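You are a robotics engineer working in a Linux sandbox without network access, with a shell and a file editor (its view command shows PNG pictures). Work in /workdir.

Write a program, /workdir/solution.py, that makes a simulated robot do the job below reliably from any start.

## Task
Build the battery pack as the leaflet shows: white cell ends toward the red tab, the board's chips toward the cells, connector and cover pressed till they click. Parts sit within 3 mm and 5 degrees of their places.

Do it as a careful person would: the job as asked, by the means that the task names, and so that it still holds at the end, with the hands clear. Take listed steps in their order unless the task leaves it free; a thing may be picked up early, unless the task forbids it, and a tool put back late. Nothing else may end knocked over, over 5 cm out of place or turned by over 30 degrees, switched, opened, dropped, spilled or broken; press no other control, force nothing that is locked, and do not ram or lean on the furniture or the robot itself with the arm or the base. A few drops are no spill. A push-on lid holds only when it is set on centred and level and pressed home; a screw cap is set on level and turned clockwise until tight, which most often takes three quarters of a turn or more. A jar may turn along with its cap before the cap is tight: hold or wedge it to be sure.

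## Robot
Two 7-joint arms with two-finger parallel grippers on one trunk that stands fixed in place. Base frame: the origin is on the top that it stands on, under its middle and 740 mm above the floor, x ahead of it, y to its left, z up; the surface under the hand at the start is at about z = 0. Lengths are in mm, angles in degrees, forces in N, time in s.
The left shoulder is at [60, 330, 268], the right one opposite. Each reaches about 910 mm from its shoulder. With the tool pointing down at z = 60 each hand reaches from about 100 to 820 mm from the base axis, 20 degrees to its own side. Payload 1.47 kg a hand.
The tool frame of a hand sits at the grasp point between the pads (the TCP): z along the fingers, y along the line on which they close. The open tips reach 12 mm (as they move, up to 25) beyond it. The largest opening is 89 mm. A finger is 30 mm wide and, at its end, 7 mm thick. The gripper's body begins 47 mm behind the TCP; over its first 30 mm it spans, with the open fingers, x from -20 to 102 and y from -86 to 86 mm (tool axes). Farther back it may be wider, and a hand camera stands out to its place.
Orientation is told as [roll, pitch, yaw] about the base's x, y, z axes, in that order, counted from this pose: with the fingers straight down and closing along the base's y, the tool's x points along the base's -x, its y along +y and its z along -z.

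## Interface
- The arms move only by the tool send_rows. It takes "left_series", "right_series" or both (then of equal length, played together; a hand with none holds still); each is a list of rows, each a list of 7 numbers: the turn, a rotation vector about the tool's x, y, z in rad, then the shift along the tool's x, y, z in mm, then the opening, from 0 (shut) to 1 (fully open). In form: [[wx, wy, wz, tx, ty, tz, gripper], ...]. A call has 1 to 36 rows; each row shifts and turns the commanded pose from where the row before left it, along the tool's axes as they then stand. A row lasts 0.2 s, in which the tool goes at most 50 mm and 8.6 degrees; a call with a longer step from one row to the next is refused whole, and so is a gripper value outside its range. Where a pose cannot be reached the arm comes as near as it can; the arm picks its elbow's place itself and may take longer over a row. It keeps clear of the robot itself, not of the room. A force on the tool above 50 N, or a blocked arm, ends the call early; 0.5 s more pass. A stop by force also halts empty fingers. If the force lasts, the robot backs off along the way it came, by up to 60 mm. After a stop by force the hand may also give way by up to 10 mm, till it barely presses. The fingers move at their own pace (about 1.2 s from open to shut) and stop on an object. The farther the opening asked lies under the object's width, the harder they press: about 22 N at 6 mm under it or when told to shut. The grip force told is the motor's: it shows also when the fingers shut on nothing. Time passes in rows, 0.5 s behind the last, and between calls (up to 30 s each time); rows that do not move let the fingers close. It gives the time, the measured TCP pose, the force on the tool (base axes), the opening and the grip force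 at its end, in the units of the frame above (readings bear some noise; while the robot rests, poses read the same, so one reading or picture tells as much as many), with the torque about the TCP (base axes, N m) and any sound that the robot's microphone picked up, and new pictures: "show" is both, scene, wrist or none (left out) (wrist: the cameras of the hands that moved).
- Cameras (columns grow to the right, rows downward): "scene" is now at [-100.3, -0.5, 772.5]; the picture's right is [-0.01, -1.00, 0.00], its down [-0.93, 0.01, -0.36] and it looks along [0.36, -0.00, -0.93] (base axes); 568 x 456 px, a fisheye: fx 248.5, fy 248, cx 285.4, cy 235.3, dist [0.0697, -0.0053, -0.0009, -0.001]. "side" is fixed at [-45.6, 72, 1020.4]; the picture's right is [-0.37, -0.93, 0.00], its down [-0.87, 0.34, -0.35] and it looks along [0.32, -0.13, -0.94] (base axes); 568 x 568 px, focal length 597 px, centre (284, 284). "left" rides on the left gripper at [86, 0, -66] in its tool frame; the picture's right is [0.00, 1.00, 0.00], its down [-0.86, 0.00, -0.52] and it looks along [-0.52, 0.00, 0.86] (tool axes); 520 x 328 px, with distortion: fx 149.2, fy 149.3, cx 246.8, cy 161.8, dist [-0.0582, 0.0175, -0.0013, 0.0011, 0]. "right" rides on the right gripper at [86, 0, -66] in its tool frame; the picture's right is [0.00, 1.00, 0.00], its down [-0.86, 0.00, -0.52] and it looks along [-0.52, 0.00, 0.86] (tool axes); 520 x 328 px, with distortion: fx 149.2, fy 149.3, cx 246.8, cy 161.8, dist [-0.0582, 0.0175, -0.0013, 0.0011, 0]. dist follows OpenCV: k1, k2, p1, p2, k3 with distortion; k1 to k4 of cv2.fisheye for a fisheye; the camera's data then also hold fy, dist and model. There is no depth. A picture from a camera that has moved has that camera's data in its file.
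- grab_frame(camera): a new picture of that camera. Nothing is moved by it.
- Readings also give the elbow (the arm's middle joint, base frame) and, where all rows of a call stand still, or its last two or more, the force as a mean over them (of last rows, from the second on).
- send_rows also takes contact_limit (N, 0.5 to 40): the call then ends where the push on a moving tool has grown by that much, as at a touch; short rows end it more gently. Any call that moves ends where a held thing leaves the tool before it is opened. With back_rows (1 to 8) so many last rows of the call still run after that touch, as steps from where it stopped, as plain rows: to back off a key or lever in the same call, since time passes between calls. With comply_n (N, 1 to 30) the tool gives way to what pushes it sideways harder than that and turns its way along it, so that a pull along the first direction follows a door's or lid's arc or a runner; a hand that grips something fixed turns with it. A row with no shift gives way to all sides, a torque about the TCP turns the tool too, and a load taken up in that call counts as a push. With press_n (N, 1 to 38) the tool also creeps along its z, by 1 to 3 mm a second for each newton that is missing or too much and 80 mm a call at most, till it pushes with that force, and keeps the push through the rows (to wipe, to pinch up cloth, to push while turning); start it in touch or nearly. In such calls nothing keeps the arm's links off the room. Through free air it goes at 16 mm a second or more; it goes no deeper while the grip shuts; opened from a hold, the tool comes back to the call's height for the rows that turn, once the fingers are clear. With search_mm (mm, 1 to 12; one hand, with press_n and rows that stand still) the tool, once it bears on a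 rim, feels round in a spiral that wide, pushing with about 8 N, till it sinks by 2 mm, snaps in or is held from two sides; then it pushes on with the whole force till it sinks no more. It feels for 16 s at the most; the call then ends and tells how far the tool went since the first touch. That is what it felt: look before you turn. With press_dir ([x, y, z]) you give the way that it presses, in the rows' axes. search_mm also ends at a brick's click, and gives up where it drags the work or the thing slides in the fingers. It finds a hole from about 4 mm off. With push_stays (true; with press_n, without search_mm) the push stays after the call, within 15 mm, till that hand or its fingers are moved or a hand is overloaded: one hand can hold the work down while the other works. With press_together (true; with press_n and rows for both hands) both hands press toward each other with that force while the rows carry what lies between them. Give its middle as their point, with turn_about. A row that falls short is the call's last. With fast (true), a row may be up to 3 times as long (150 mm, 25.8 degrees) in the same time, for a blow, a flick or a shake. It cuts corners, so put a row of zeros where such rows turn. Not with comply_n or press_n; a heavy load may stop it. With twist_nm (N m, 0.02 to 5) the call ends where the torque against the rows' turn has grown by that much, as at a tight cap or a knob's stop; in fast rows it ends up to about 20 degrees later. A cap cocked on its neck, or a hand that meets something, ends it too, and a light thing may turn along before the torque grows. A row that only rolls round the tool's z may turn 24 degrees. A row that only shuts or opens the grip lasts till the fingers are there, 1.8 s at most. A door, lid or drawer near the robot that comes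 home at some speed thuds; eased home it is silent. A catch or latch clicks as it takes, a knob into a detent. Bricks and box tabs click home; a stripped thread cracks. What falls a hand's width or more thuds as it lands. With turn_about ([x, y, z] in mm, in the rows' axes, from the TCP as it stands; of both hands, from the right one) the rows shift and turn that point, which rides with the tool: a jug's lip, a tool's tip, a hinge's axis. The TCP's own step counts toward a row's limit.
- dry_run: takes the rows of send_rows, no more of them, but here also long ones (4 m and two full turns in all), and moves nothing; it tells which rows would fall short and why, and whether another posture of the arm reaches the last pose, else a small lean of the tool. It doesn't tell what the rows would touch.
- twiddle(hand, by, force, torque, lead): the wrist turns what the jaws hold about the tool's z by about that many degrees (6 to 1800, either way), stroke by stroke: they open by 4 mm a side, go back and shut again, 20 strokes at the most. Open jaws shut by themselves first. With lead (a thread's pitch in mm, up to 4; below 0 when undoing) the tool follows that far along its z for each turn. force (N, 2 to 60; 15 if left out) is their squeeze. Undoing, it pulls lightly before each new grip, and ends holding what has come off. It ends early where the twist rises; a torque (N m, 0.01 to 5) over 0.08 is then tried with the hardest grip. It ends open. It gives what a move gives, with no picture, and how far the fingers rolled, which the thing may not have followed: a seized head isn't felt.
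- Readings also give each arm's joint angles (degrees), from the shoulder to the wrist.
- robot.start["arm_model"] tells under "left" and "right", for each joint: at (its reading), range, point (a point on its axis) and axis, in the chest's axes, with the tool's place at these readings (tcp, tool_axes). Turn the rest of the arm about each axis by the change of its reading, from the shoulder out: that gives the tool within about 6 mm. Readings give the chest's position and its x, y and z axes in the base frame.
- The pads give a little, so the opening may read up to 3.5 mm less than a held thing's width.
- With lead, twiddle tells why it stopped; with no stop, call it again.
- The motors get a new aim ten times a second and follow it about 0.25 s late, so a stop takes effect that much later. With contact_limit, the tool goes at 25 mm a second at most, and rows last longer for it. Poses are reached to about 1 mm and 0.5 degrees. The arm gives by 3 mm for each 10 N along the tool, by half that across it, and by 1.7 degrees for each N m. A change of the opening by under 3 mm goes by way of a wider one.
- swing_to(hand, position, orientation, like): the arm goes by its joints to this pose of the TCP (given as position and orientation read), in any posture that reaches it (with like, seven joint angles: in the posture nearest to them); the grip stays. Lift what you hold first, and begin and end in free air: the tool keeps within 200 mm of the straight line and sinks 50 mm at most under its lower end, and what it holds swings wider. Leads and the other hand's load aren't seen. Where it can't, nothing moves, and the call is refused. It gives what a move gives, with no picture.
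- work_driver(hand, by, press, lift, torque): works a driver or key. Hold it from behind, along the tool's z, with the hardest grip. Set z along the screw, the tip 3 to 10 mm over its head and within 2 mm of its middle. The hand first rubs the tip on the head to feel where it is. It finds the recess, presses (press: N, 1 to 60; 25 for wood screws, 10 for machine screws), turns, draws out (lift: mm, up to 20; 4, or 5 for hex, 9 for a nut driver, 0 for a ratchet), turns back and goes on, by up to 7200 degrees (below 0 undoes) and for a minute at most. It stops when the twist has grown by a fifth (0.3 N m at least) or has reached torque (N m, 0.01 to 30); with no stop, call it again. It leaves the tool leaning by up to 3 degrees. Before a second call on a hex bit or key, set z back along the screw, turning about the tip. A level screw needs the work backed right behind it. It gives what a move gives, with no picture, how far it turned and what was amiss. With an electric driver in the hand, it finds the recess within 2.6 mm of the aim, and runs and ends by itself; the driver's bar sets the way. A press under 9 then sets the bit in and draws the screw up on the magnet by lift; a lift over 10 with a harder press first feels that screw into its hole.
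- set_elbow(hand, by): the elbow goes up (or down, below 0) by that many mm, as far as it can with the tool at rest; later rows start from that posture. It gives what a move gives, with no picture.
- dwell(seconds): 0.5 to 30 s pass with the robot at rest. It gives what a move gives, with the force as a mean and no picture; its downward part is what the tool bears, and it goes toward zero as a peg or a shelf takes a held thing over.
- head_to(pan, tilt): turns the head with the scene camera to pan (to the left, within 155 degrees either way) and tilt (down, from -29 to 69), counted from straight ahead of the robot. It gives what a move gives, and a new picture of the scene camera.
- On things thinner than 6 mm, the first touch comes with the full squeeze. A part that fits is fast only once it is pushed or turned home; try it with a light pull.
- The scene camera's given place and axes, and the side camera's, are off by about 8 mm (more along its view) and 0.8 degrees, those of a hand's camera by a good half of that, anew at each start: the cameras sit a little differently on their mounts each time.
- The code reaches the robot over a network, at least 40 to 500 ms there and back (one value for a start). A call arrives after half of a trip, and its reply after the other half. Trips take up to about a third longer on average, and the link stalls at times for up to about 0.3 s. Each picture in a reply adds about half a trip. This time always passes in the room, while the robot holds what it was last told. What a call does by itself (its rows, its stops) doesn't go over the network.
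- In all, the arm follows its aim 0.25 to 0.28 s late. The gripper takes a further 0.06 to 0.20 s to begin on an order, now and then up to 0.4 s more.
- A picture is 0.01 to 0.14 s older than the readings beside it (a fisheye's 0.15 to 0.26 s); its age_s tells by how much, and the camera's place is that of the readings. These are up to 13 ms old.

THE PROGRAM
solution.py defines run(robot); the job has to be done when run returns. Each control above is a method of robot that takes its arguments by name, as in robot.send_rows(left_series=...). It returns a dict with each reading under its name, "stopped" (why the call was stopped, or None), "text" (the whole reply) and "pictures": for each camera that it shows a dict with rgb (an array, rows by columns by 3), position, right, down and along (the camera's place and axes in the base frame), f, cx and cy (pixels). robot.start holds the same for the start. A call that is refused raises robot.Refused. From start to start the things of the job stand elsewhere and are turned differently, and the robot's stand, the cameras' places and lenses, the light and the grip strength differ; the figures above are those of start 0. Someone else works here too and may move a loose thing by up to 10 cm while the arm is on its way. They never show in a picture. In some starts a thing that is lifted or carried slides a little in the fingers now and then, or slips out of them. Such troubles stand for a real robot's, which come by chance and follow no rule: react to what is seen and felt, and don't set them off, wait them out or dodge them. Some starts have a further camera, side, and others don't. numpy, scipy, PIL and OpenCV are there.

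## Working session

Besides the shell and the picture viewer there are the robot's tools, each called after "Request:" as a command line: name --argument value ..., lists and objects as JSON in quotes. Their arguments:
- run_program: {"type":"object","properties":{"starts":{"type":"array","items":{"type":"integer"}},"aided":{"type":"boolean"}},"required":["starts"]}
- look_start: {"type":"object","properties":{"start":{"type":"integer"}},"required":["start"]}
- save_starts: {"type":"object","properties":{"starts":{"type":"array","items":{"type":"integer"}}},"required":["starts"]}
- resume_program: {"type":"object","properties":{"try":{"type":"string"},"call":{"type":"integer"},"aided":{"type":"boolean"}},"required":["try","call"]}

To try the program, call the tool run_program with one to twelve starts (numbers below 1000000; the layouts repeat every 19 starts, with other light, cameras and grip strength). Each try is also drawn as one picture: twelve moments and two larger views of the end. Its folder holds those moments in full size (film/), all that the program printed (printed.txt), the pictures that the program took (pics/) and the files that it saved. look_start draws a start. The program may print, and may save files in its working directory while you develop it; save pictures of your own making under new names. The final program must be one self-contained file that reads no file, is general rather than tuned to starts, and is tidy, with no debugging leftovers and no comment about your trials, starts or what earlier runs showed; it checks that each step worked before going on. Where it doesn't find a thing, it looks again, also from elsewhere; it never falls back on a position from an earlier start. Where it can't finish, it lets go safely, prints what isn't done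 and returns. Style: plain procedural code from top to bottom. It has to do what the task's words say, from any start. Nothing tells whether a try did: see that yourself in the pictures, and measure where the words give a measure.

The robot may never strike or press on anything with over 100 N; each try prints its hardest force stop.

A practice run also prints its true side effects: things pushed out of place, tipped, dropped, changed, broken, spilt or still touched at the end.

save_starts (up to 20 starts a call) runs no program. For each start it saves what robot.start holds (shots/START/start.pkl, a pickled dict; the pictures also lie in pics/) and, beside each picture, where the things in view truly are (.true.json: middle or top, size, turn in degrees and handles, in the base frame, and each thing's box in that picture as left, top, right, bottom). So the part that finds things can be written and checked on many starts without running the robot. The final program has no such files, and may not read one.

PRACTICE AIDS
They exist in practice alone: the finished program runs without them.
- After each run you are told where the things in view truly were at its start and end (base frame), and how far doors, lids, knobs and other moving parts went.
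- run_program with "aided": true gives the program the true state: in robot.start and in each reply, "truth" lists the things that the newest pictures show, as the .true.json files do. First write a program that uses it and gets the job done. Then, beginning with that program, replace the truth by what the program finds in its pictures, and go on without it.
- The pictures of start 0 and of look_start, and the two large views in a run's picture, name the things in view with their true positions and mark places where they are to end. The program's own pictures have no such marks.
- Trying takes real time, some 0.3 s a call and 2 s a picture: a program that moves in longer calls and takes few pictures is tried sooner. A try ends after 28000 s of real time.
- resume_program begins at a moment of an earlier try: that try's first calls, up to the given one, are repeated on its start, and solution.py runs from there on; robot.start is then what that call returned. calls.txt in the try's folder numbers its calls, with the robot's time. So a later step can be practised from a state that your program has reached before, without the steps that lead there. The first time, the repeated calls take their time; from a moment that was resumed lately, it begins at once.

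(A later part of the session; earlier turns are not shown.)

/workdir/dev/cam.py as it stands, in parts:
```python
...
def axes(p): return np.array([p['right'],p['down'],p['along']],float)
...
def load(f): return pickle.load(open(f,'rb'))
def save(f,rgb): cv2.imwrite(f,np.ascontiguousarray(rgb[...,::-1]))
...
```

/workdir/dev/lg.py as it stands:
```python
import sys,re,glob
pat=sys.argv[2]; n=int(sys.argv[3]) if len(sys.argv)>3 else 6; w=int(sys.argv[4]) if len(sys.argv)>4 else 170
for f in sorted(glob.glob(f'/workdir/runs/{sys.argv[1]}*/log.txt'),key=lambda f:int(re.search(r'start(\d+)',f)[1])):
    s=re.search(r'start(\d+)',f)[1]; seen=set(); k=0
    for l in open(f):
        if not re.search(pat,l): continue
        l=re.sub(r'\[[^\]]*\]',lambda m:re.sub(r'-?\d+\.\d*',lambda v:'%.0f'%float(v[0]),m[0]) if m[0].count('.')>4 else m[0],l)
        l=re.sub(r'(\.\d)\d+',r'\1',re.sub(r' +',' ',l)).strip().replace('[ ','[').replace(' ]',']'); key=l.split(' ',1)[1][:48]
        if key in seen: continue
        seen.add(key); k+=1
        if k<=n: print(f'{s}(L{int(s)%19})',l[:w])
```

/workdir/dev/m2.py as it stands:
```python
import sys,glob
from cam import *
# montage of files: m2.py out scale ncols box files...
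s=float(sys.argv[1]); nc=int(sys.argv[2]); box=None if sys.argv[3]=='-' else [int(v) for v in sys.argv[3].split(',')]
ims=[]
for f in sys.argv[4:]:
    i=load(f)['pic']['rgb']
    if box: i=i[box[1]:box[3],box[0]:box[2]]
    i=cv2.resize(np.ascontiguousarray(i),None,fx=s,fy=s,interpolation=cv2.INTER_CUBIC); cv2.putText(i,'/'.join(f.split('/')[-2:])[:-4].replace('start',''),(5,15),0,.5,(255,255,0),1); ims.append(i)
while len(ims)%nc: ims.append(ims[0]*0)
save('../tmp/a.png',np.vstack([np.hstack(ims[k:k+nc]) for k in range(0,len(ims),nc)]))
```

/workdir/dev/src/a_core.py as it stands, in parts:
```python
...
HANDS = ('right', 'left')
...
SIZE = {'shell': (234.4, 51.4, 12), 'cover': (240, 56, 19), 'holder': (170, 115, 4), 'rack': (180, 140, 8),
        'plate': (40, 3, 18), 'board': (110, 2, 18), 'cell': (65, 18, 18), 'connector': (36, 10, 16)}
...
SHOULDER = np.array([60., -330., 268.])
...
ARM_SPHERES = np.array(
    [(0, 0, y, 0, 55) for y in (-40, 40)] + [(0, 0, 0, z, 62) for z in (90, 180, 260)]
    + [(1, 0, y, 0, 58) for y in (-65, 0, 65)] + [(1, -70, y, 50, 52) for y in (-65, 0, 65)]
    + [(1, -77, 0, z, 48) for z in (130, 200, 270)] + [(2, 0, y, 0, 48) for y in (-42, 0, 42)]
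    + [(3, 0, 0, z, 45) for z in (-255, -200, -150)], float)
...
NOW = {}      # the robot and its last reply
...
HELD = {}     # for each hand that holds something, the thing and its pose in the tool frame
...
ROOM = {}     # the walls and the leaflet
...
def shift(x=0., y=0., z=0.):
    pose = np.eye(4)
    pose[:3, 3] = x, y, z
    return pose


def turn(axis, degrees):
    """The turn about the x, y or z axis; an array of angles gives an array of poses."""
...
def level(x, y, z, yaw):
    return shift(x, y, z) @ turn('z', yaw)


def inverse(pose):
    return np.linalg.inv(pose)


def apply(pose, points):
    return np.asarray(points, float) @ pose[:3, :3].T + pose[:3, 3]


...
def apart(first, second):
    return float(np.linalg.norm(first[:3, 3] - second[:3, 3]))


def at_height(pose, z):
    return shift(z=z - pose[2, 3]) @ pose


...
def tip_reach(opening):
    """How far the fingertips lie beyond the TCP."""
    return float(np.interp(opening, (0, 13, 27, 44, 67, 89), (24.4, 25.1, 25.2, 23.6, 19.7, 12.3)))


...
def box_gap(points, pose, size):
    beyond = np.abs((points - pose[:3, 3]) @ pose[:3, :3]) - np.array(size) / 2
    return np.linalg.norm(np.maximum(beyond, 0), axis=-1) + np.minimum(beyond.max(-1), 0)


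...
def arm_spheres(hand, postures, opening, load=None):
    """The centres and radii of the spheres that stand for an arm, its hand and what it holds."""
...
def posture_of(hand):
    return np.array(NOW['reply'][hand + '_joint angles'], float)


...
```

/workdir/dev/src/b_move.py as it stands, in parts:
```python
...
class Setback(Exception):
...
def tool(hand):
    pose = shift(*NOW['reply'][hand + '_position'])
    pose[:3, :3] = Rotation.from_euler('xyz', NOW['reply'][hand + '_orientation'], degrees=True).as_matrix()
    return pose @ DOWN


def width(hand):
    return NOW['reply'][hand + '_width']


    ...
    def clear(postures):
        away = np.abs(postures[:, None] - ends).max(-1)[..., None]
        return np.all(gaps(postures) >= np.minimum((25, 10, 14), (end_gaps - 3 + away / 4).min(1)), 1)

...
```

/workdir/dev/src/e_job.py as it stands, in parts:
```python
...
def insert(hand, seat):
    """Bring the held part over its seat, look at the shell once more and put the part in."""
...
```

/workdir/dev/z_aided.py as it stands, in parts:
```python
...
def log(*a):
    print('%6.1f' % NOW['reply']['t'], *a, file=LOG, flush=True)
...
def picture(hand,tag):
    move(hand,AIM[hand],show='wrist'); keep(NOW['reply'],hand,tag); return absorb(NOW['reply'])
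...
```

View /workdir/tmp/a.png

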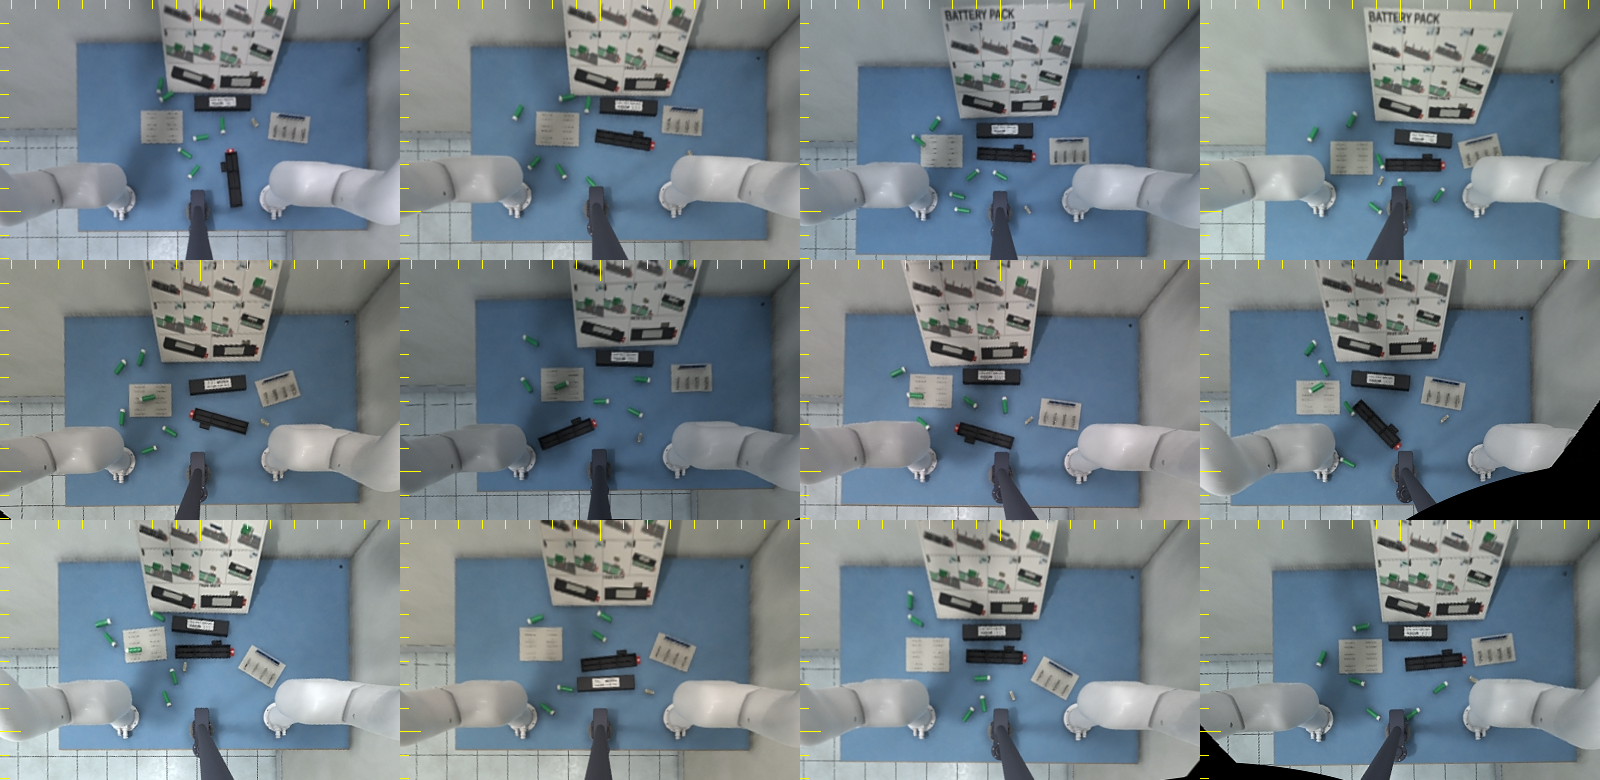

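```bash
cd /workdir/dev; export OMP_NUM_THREADS=1; cat > /tmp/s.py <<'E'
import sys,glob,re; sys.path.insert(0,'/workdir/dev')
from cam import *
for f in sorted(glob.glob('/workdir/runs/012_*/*_lost.pkl')):
    d=load(f); h=d['cam']; print(f[14:],h,np.round(d['read'][h+'_position']))
E
python3 /tmp/s.py; python3 lg.py 012 "SETBACK|STOP" 8 150;  grep -h -i "left the\|slipp\|leaves" ../runs/01[12]_*/calls.txt | cut -c1-220 | head -5; python3 m2.py 1.03 3 - ../runs/012_*/*_lost.pkl
```

```text
012_start30/035_lost.pkl right [ 368. -373.   79.]
012_start31/033_lost.pkl left [ 246. -185.   76.]
012_start31/055_lost.pkl right [215. 324.  78.]
012_start32/047_lost.pkl left [437. 325.  76.]
012_start34/048_lost.pkl right [480. -18.  77.]
012_start36/027_lost.pkl left [312. 135.  78.]
012_start36/045_lost.pkl left [535. 372.  78.]
012_start36/057_lost.pkl left [117.  69.  75.]
012_start36/060_lost.pkl left [237. -25.  88.]
012_start37/042_lost.pkl right [211. 166.  78.]
20(L1) 312.4 SETBACK the fingers did not get down to the cell
20(L1) 439.9 SETBACK the right arm finds no way
20(L1) 445.3 SETBACK the connector is not where it was
24(L5) 343.6 SETBACK the right arm finds no way
24(L5) 406.5 SETBACK the connector is not where it was
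26(L7) 209.4 SETBACK the right arm finds no way
26(L7) 223.8 SETBACK gone
26(L7) 401.1 SETBACK the fingers did not get down to the cell
29(L10) 438.9 SETBACK the fingers did not get down to the cell
30(L11) 194.8 STOP stopped in row 1 (right hand): the held thing left the tool; the commanded pose is now the measured one
30(L11) 194.8 SETBACK a plate slipped out of the hand
31(L12) 197.4 SETBACK a plate slipped out of the hand
31(L12) 378.5 SETBACK gone
31(L12) 427.1 SETBACK a cell slipped out of the hand
32(L13) 300.9 STOP stopped in row 2 (left hand): the held thing left the tool; the commanded pose is now the measured one
32(L13) 300.9 SETBACK a cell slipped out of the hand
34(L15) 301.3 SETBACK a cell slipped out of the hand
36(L17) 132.3 SETBACK a plate slipped out of the hand
36(L17) 218.3 SETBACK the fingers did not get down to the plate
36(L17) 321.3 SETBACK a cell slipped out of the hand
36(L17) 438.5 STOP stopped in row 2 (left hand): the held thing left the tool; the commanded pose is now the measured one
36(L17) 523.2 SETBACK the fingers did not get down to the cover
37(L18) 212.4 SETBACK a cell slipped out of the hand
```

View /workdir/tmp/a.png

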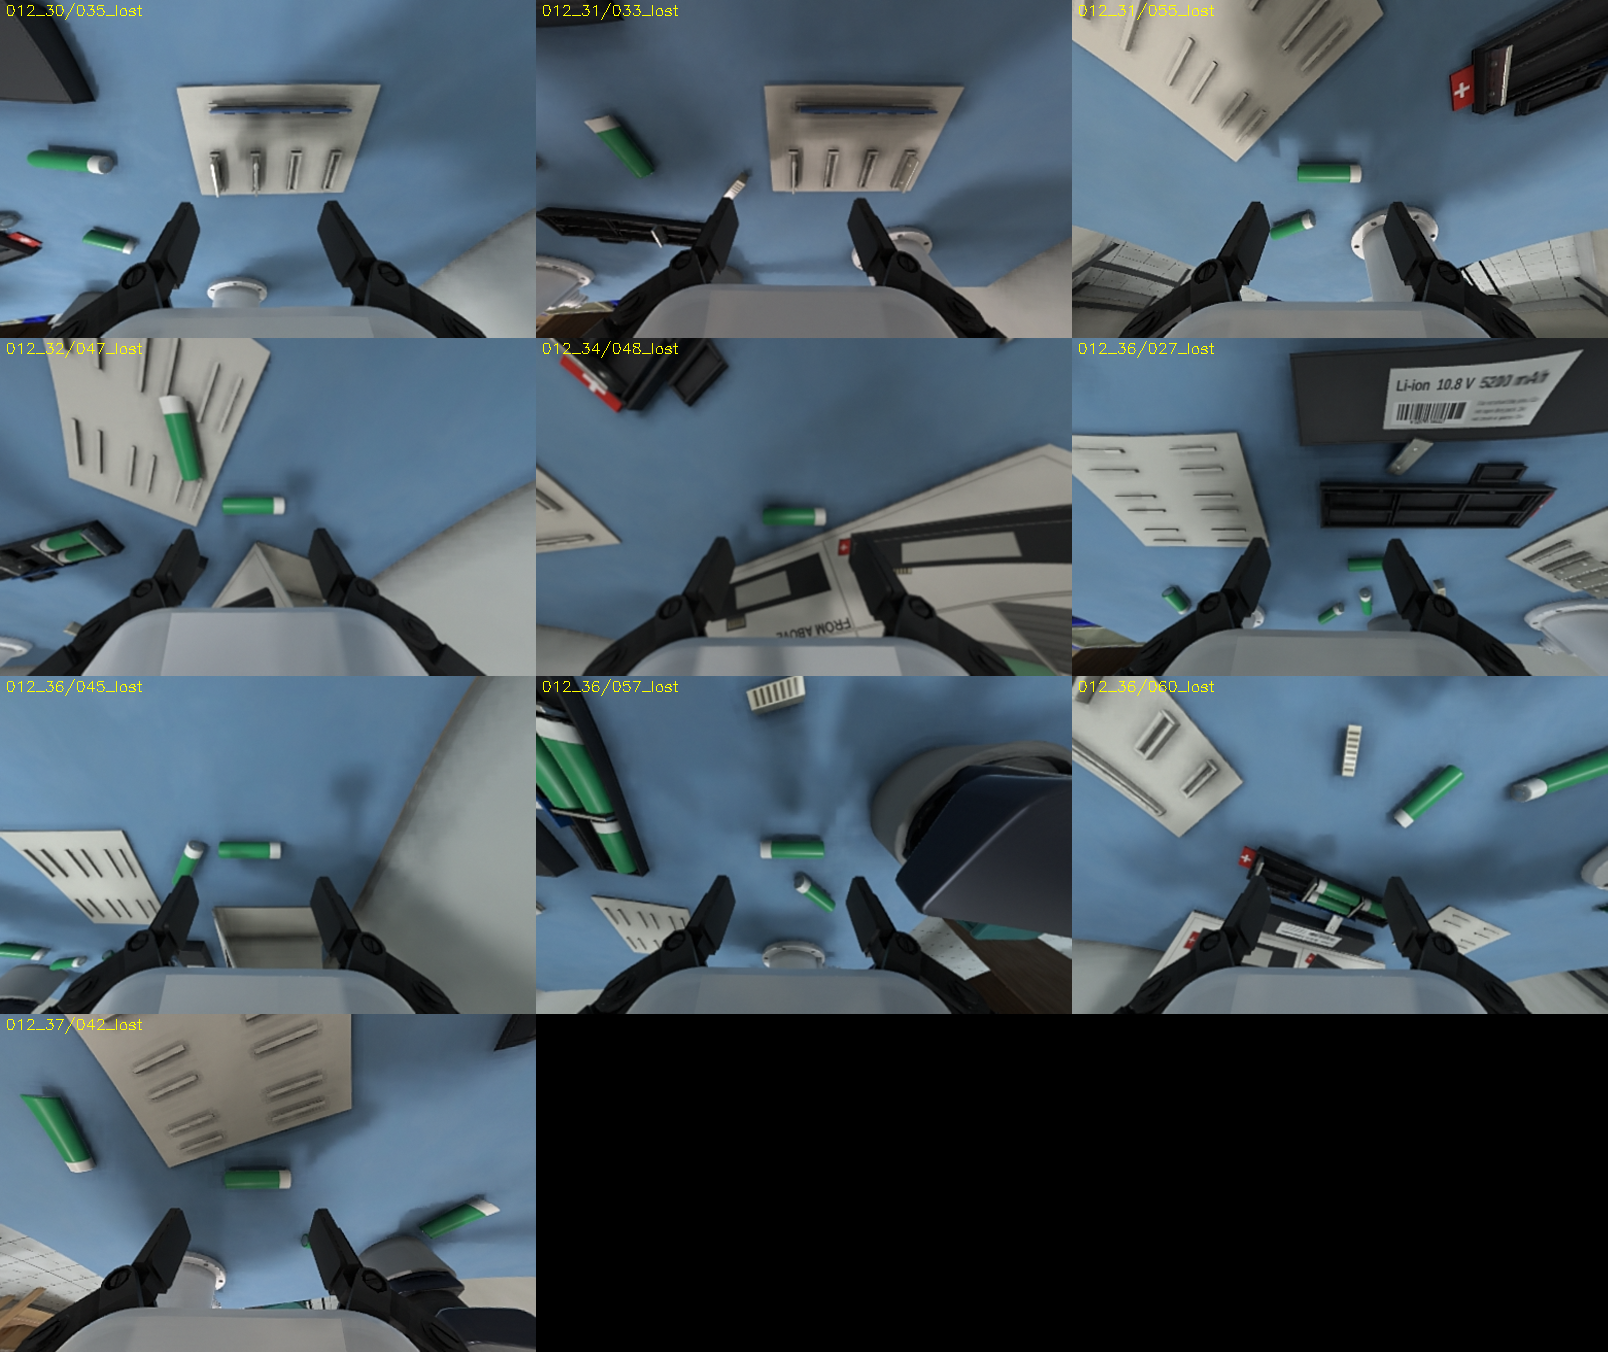

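```bash
cd /workdir/dev; export OMP_NUM_THREADS=1; cat > /tmp/s.py <<'E'
import sys,glob,re; sys.path.insert(0,'/workdir/dev')
from cam import *
G={}; exec(open('src/a_core.py').read()+open('src/b_move.py').read(),G)
np.set_printoptions(linewidth=200,precision=2,suppress=True)
for s in (24,33,36):
  for h in ('left','right'):
    M=[]
    for f in sorted(glob.glob(f'/workdir/runs/012_start{s}/*.pkl')):
        d=load(f)
        if d['cam']!=h: continue
        G['NOW']['reply']=d['read']; p=d['pic']; C=np.eye(4); C[:3,:3]=axes(p).T; C[:3,3]=p['position']
        M.append(np.linalg.inv(G['tool'](h))@C)
    X=np.array([np.r_[m[:3,3],G['turn_between'](M[0],m)] for m in M]); print(s,h,X.mean(0),X.std(0),np.abs(X-X.mean(0)).max(0),p['f'],p['cx'],p['cy'])
print(d['read'].keys())
E
python3 /tmp/s.py; grep -m3 grab_frame ../runs/012_start33/calls.txt | cut -c1-300; grep -n "grab_frame" ex*.py lib*.py p?.py | head -3
```

```text
24 left [ 86.2    0.08 -65.76  -0.02  -0.1   -0.03] [0.54 0.62 0.14 0.05 0.05 0.04] [1.23 0.9  0.27 0.1  0.1  0.07] 149.2 246.8 161.8
24 right [ 86.55  -0.01 -66.75   0.02   0.02   0.03] [0.57 0.48 0.16 0.05 0.04 0.04] [1.19 0.9  0.35 0.09 0.07 0.08] 149.2 246.8 161.8
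33 left [ 86.17   0.3  -65.71   0.07  -0.     0.03] [0.69 0.53 0.17 0.03 0.03 0.04] [1.17 1.48 0.36 0.07 0.06 0.08] 149.2 246.8 161.8
33 right [ 86.23  -0.22 -66.77   0.03   0.04  -0.03] [0.55 0.52 0.16 0.03 0.03 0.03] [1.03 0.97 0.38 0.07 0.07 0.06] 149.2 246.8 161.8
36 left [ 86.52   0.1  -65.76   0.02  -0.03  -0.04] [0.56 0.63 0.16 0.04 0.04 0.04] [1.21 1.12 0.53 0.1  0.09 0.08] 149.2 246.8 161.8
36 right [ 86.16   0.02 -66.7    0.02   0.02   0.03] [0.5  0.45 0.21 0.04 0.04 0.03] [1.1  0.73 0.45 0.11 0.08 0.06] 149.2 246.8 161.8
dict_keys(['stopped', 't', 'left_position', 'left_orientation', 'left_wrist_force', 'left_moment', 'left_width', 'left_grasp_force', 'left_joint angles', 'left_elbow', 'right_position', 'right_orientation', 'right_wrist_force', 'right_moment', 'right_width', 'right_grasp_force', 'right_joint angles', 'right_elbow', 'chest position', 'chest axes', 'head pan, tilt'])
3 4.4 s grab_frame
276 387.7 s grab_frame
lib0.py:32:    r=S['r'].grab_frame(camera=cam)
```

```bash
cd /workdir/dev; export OMP_NUM_THREADS=1; python3 - <<'E'
from cam import *
import glob
# close-ups of details: holder w/ board, cell ends, connector, dropped plates
def crop(f,c,w,h,s):
    i=load(f)['pic']['rgb']; i=i[max(0,c[1]-h//2):c[1]+h//2,max(0,c[0]-w//2):c[0]+w//2]
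    return cv2.resize(np.ascontiguousarray(i),(400,260),interpolation=cv2.INTER_CUBIC)
R='../runs/012_start'
L=[(R+'30/035_lost.pkl',(270,135),200,130),(R+'31/033_lost.pkl',(320,140),200,130),(R+'36/027_lost.pkl',(330,125),120,78),(R+'33/038_board.pkl',(280,150),200,130),
(R+'32/047_lost.pkl',(200,120),200,130),(R+'33/056_connector.pkl',(250,160),100,65),(R+'33/027_shell.pkl',(70,175),140,91),(R+'33/037_plateS.pkl',(200,160),200,130)]
ims=[crop(f,c,w,h,1) for f,c,w,h in L]
save('../tmp/a.png',np.vstack([np.hstack(ims[k:k+4]) for k in (0,4)]))
d=load(R+'31/033_lost.pkl')
for o in d['truth']:
    if 'plate' in o['name'] or 'board' in o['name']: print({k:v for k,v in o.items() if k!='box'})
E
```

```text
{'name': 'contact plate', 'centre': [246.0, -186.0, 13.0], 'size': [3.0, 40.0, 18.0], 'yaw': -97.0, 'tilt': 0, 'foot_top_z': [4.0, 22.0]}
{'name': 'contact plate', 'centre': [140.0, -44.0, 12.0], 'size': [3.0, 40.0, 18.0], 'yaw': 75.0, 'tilt': 0, 'foot_top_z': [3.0, 21.0]}
{'name': 'contact plate', 'centre': [159.0, 27.0, 12.0], 'size': [3.0, 40.0, 18.0], 'yaw': -105.0, 'tilt': 0, 'foot_top_z': [3.0, 21.0]}
{'name': 'contact plate', 'centre': [232.0, -305.0, 13.0], 'size': [3.0, 40.0, 18.0], 'yaw': -97.0, 'tilt': 0, 'foot_top_z': [4.0, 22.0]}
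{'name': 'protection board', 'centre': [304.0, -254.0, 13.0], 'size': [110.0, 2.0, 18.0], 'yaw': -97.0, 'tilt': 0, 'foot_top_z': [4.0, 22.0]}
{'name': 'slotted plate holder', 'centre': [264.0, -249.0, 5.0], 'size': [170.0, 115.0, 10.0], 'yaw': -97.0, 'tilt': 0, 'foot_top_z': [0.0, 10.0]}
```

View /workdir/tmp/a.png

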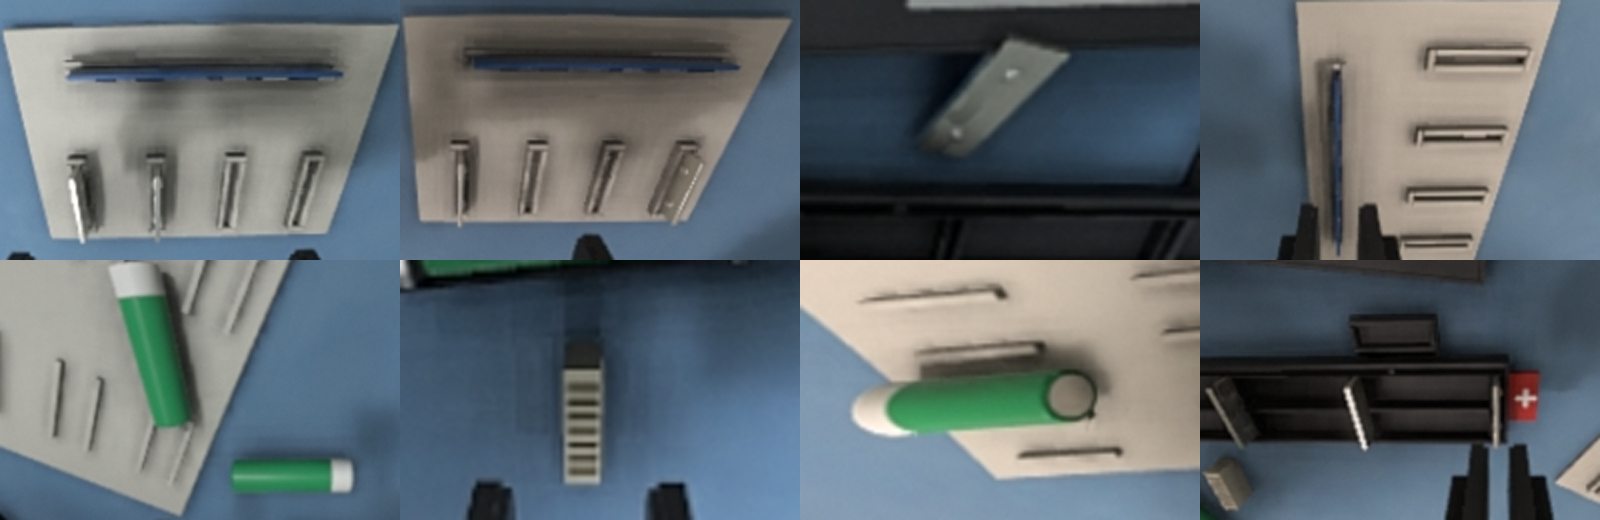

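```bash
cd /workdir/dev; cat > src/c_see.py <<'E'


# ---------------------------------------------------------------- pictures

def project(view, points):
    """The column and row at which points are seen."""
    x, y, z = np.moveaxis(apply(inverse(view['pose']), points), -1, 0)
    lens, radius = view['lens'], np.hypot(x, y) + 1e-9
    k = lens['dist']
    if lens['model'] == 'fisheye':
        angle = np.arctan2(radius, z)
        x, y = np.array([x, y]) * angle * np.polyval([*k[::-1], 1], angle ** 2) / radius
    else:
        x, y = np.array([x, y]) / np.maximum(z, radius / 3)
        square = x * x + y * y
        scale = np.polyval([k[4], k[1], k[0], 1], square) + 2 * (k[2] * y + k[3] * x)
        x, y = x * scale + k[3] * square, y * scale + k[2] * square
    return np.stack([lens['f'] * x + lens['cx'], lens['fy'] * y + lens['cy']], -1)


def sample(view, image, points):
    """The values of an image at the places where points are seen."""
    pixels = project(view, points)
    return map_coordinates(image, [pixels[..., 1], pixels[..., 0]], order=1, mode='nearest')


def hidden(view, points, boxes=()):
    """Whether lines of sight miss the picture or the table, or meet the robot, the leaflet or one of the boxes."""
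    eye, pixels = view['pose'][:3, 3], project(view, points)
    rays = (points - eye) / np.linalg.norm(points - eye, axis=-1, keepdims=True) + 1e-9
    ground = eye[:2] - rays[..., :2] * eye[2] / np.minimum(rays[..., 2:], -1e-3)
    out = np.any((pixels < 3) | (pixels > np.array(view['rgb'].shape[1::-1]) - 4), -1)
    out |= np.any((ground < (ROOM['back'], ROOM['right'])) | (ground > (ROOM['front'], ROOM['left'])), -1)
    for *centre, radius in view['spheres']:
        out |= rays @ (centre - eye) > math.sqrt(max(np.sum((centre - eye) ** 2) - radius ** 2, 0))
    leaflet = [(ROOM['leaflet'] @ turn('y', 27) @ shift(0, 0, 149), (8, ROOM['leaflet width'] + 8, 300)),
               (ROOM['leaflet'] @ shift(96, 0, 0), (200, ROOM['leaflet width'] + 8, 2))]
    for pose, size in [*view['boxes'], *leaflet, *boxes]:
        local, start = rays @ pose[:3, :3], (pose[:3, 3] - eye) @ pose[:3, :3]
        half = np.sign(local) * np.array(size) / 2
        out |= np.maximum(((start - half) / local).max(-1), 0) < ((start + half) / local).min(-1)
    return out


def table_grid(xs, ys, z=0.):
    return np.stack(np.broadcast_arrays(np.array(xs)[:, None], np.array(ys), z), -1).astype(float)


def colour_layers(view):
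    """For each colour, how sure it is that a pixel has it. Colours are judged against that of the table."""
    def ramp(values, low, high):
        return np.clip((values - low) / (high - low), 0, 1)

    red, green, blue = np.moveaxis(np.log(cv2.GaussianBlur(view['rgb'], (0, 0), 0.6) + 8), -1, 0)
    tints = np.array([blue - red, green - (red + blue) / 2, (red + green + blue) / 3])
    points = table_grid(range(-50, 500, 15), range(-500, 500, 15))
    points = points[~hidden(view, points)]
    if len(points) > 150:
        values = np.array([sample(view, tint, points) for tint in tints])
        TABLE[view['camera']] = np.median(values[:, values[0] > np.percentile(values[0], 75) - 0.2], 1)
    blueness, greenness, light = tints - TABLE[view['camera']][:, None, None]
    layers = {'green': ramp(greenness, 0.12, 0.28), 'red': ramp(-blueness, 0.7, 1.0) * ramp(-greenness, 0.1, 0.25),
              'navy': ramp(blueness, 0.15, 0.35) * ramp(-light, 0.2, 0.5)}
    rest = np.clip(1 - sum(layers.values()), 0, 1)
    grey = rest * np.maximum(ramp(-blueness, 0.15, 0.3), ramp(-light, 1.0, 1.3))
    layers.update(table=rest - grey, pale=grey * ramp(light, -0.6, -0.25), dark=grey * ramp(-light, 0.25, 0.6))
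    return layers


def view_of(camera, picture):
    """A picture with what is needed to measure in it: the camera's pose, what blocks its sight, the colours."""
    spheres = [(SHOULDER[0], side * SHOULDER[1], z, 70) for side in (1, -1) for z in range(0, 280, 45)]
    spheres += [(0, 0, z, 62) for z in (0, 60)]
    boxes = [(shift(-10, 0, 150), (120, 70, 300))]
    for hand in HANDS:
        centres, radii = arm_spheres(hand, posture_of(hand), width(hand))
        count = len(ARM_SPHERES) - 3 if hand == camera else len(radii)
        spheres += [(*centre, radius + 8) for centre, radius in zip(centres[0, :count], radii) if radius > 9]
        tip, half = tip_reach(width(hand)), width(hand) / 2
        boxes += [(tool(hand) @ shift(0, side * (half + y), tip - z), size) for side in (1, -1)
                  for y, z, size in ((5, 20, (34, 14, 44)), (14, 45, (36, 32, 40)), (28, 66, (46, 60, 40)))]
        boxes += [(tool(hand) @ shift(0, 0, -100), (80, 170, 108))]
        if hand in HELD:
            boxes += [(tool(hand) @ HELD[hand][1], np.add(SIZE[HELD[hand][0]['kind']], 5))]
    given = shift(*picture['position'])
    given[:3, :3] = Rotation.from_matrix(np.array([picture['right'], picture['down'], picture['along']]).T).as_matrix()
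    carrier = tool(camera) if camera in HANDS else given
    MOUNT.setdefault(camera, inverse(carrier) @ given)
    view = {'camera': camera, 'carrier': carrier, 'pose': carrier @ MOUNT[camera], 'lens': picture,
            'rgb': picture['rgb'].astype(np.float32), 'spheres': np.array(spheres), 'boxes': boxes}
    view['layers'] = colour_layers(view)
    return view


# ---------------------------------------------------------------- finding things roughly, by their colours

def stencil(patches, yaw, step, reach):
    """Weights that rate a place in a map of the table: one for each patch of a pattern, and a rim around them."""
    offsets = np.arange(-reach, reach + 1) * step
    points = table_grid(offsets, offsets)
    gaps = [box_gap(points, turn('z', yaw) @ shift(x, y), (length, breadth, 999))
            for _, _, x, y, length, breadth in patches]
    areas = [np.clip(0.5 - gap / step, 0, 1) for gap in gaps] + [np.abs(np.min(gaps, 0) - 10) < 5]
    return [(area / area.sum()).astype(np.float32) for area in areas]


def matches(view, look, centre, radius, boxes):
    """The places, best first, where a picture's colours fit a pattern: (score from -1 to 1, pose)."""
    patches, height = look['patches'], look['height']
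    length = max(2 * abs(x) + length for _, _, x, _, length, _ in patches)
    step, reach = (4, int(length / 8 * 1.25) + 5) if length > 100 else (2, int(length / 4) + 10)
    spans = [np.arange(max(middle - radius, low), min(middle + radius, high), step)
             for middle, low, high in zip(centre, (ROOM['back'], ROOM['right']), (ROOM['front'], ROOM['left']))]
    points = table_grid(*(span[0] + np.arange(-reach, len(span) + reach) * step for span in spans), height)
    seen = ~hidden(view, points, boxes)
    weights = [weight for _, weight, *_ in patches] + [look['rim'][1]]
    maps = [((2 * sample(view, sum(view['layers'][name] for name in names.split()), points) - 1) * seen)
            .astype(np.float32) for names, *_ in [*patches, look['rim']]]
    yaws = np.arange(0, look['turn'], 4 if length > 100 else 10)
    scores = np.array([sum(weight * cv2.matchTemplate(layer, area, cv2.TM_CCORR)
                           for weight, layer, area in zip(weights, maps, stencil(patches, yaw, step, reach)))
                       for yaw in yaws]) / sum(weights)
    best, places, found = scores.max(0), points[reach:-reach, reach:-reach], []
    while best.max() > look['least'] and len(found) < 10:
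        i, j = np.unravel_index(np.argmax(best), best.shape)
        pose = level(*places[i, j], yaws[np.argmax(scores[:, i, j])])
        found.append((best[i, j], pose))
        best[box_gap(places, pose, (length, patches[0][5], 1)) < 4] = -1
    return found
E
cat > looks.py <<'E'

MOUNT = {}
TABLE = {}
LOOKS = {
    'shell': {'height': 6, 'turn': 360, 'least': 0.3, 'rim': ('table', 0.5),
              'patches': [('dark green navy', 1, 0, 0, 234, 51), ('red', 0.25, 126, 0, 14, 28), ('dark pale', 0.15, 60, 36, 41, 21)]},
    'cover': {'height': 13, 'turn': 180, 'least': 0.3, 'rim': ('table', 0.4),
              'patches': [('dark', 0.4, 90, 0, 60, 56), ('dark', 0.4, -90, 0, 60, 56), ('pale', 0.4, 0, 0, 100, 32), ('pale dark', 0.1, 0, 0, 240, 56)]},
    'holder': {'height': 4, 'turn': 360, 'least': 0.3, 'rim': ('table', 0.7),
               'patches': [('pale', 1, 0, 0, 170, 115), ('navy dark table', 0.25, 0, 40, 110, 8)]},
    'rack': {'height': 4, 'turn': 180, 'least': 0.3, 'rim': ('table', 0.7), 'patches': [('pale green', 1, 0, 0, 180, 140)]},
    'cell': {'height': 10, 'turn': 360, 'least': 0.3, 'rim': ('table pale dark', 0.5),
             'patches': [('green', 1, -4.5, 0, 56, 15), ('pale', 0.2, 28, 0, 9, 15)]},
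    'connector': {'height': 9, 'turn': 180, 'least': 0.3, 'rim': ('table', 1), 'patches': [('pale dark', 1, 0, 0, 36, 10)]},
}
E
cat > off.py <<'E'
"""offline helpers"""
import sys,glob,re,time,os; sys.path.insert(0,'/workdir/dev')
from cam import load,save
from layouts import truth as truth0
D='/workdir/dev/'
exec(compile(''.join(open(D+f).read() for f in os.environ.get('SRC','src/a_core.py looks.py src/b_move.py src/c_see.py').split()),'sol','exec'),globals())
np.set_printoptions(linewidth=200,precision=2,suppress=True)
KIND={'battery shell':'shell','battery cell':'cell','battery cover':'cover','connector block':'connector','contact plate':'plate','protection board':'board','slotted plate holder':'holder','ribbed cell holder':'rack'}
def thing_of(o):
    k=KIND.get(o['name'])
    if not k: return None
    P=level(*o['centre'],o['yaw'])
    if k=='shell': P=P@shift(-8.5,-11.2,0)
    if k=='plate' and o['size'][0]<o['size'][1]: P=P@turn('z',90)
    if k in('holder','rack'): P=at_height(P,2)
    return {'kind':k,'pose':P}
def files(s,tag='*',run='012'): return sorted(glob.glob(f'/workdir/runs/{run}_start{s}/[0-9][0-9][0-9]_{tag}.pkl'))
def things_at(d): return [t for t in map(thing_of,d['truth']) if t]
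def world(s):
    W=[]
    for T in [truth0(s%19)]+[load(f)['truth'] for f in files(s)[:25]]:
        for o in T:
            if o['name']=='leaflet': ROOM['leaflet']=level(*o['centre'][:2],0,o['yaw']+90)@shift(-96,0,0)
            t=thing_of(o)
            if t and not any(u['kind']==t['kind'] and (t['kind'] not in('cell','plate') or apart(u['pose'],t['pose'])<16) for u in W): W.append(t)
    ROOM.update({'leaflet width':420,'right':-560,'left':560,'back':-90,'front':ROOM['leaflet'][0,3]+200}); MOUNT.clear(); TABLE.clear()
    return W
def vw(f):
    d=load(f); NOW['reply']=d['read']; HELD.clear()
    for h,(k,P) in d['held'].items(): HELD[h]=({'kind':k},P)
    v=view_of(d['cam'],d['pic']); v['truth']=things_at(d); v['file']=f; return v
STARTS=(19,20,24,26,29,30,31,32,33,34,36,37)
COL={'table':(90,130,200),'green':(0,220,0),'red':(255,0,0),'navy':(0,0,255),'pale':(255,255,200),'dark':(0,0,0)}
def layer_image(v,mask=True):
    im=sum(v['layers'][k][...,None]*np.array(c) for k,c in COL.items())
    if mask:
        import cam; p=dict(v['lens']); p['position']=v['pose'][:3,3]; p['right'],p['down'],p['along']=v['pose'][:3,:3].T
        h,w=im.shape[:2]; uv=np.stack(np.meshgrid(np.arange(w),np.arange(h)),-1).reshape(-1,2); P=v['pose'][:3,3]+100*cam.rays(p,uv)
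        m=hidden(v,P).reshape(h,w); im[m]=0.5*v['rgb'][m]+(100,0,100)
    return np.clip(im,0,255).astype(np.uint8)
def sheet(ims,nc,name='a'):
    ims=list(ims)
    while len(ims)%nc: ims.append(ims[0]*0)
    save(f'/workdir/tmp/{name}.png',np.vstack([np.hstack(ims[k:k+nc]) for k in range(0,len(ims),nc)]).astype(np.uint8))
E
export OMP_NUM_THREADS=1; cat > /tmp/s.py <<'E'
import sys; sys.path.insert(0,'/workdir/dev')
from off import *
ims=[]
for s,tags in ((33,(2,4,7,26,27,41)),(30,(4,9,20)),(34,(5,16,30))):
    world(s)
    for n in tags: ims.append(layer_image(vw(files(s)[n-1])))
for s in (30,33,31): world(s); ims.append(layer_image(vw(files(s)[0]))[50:378,24:544])
sheet(ims,3)
E
python3 /tmp/s.py
```

```text
(no output)
```

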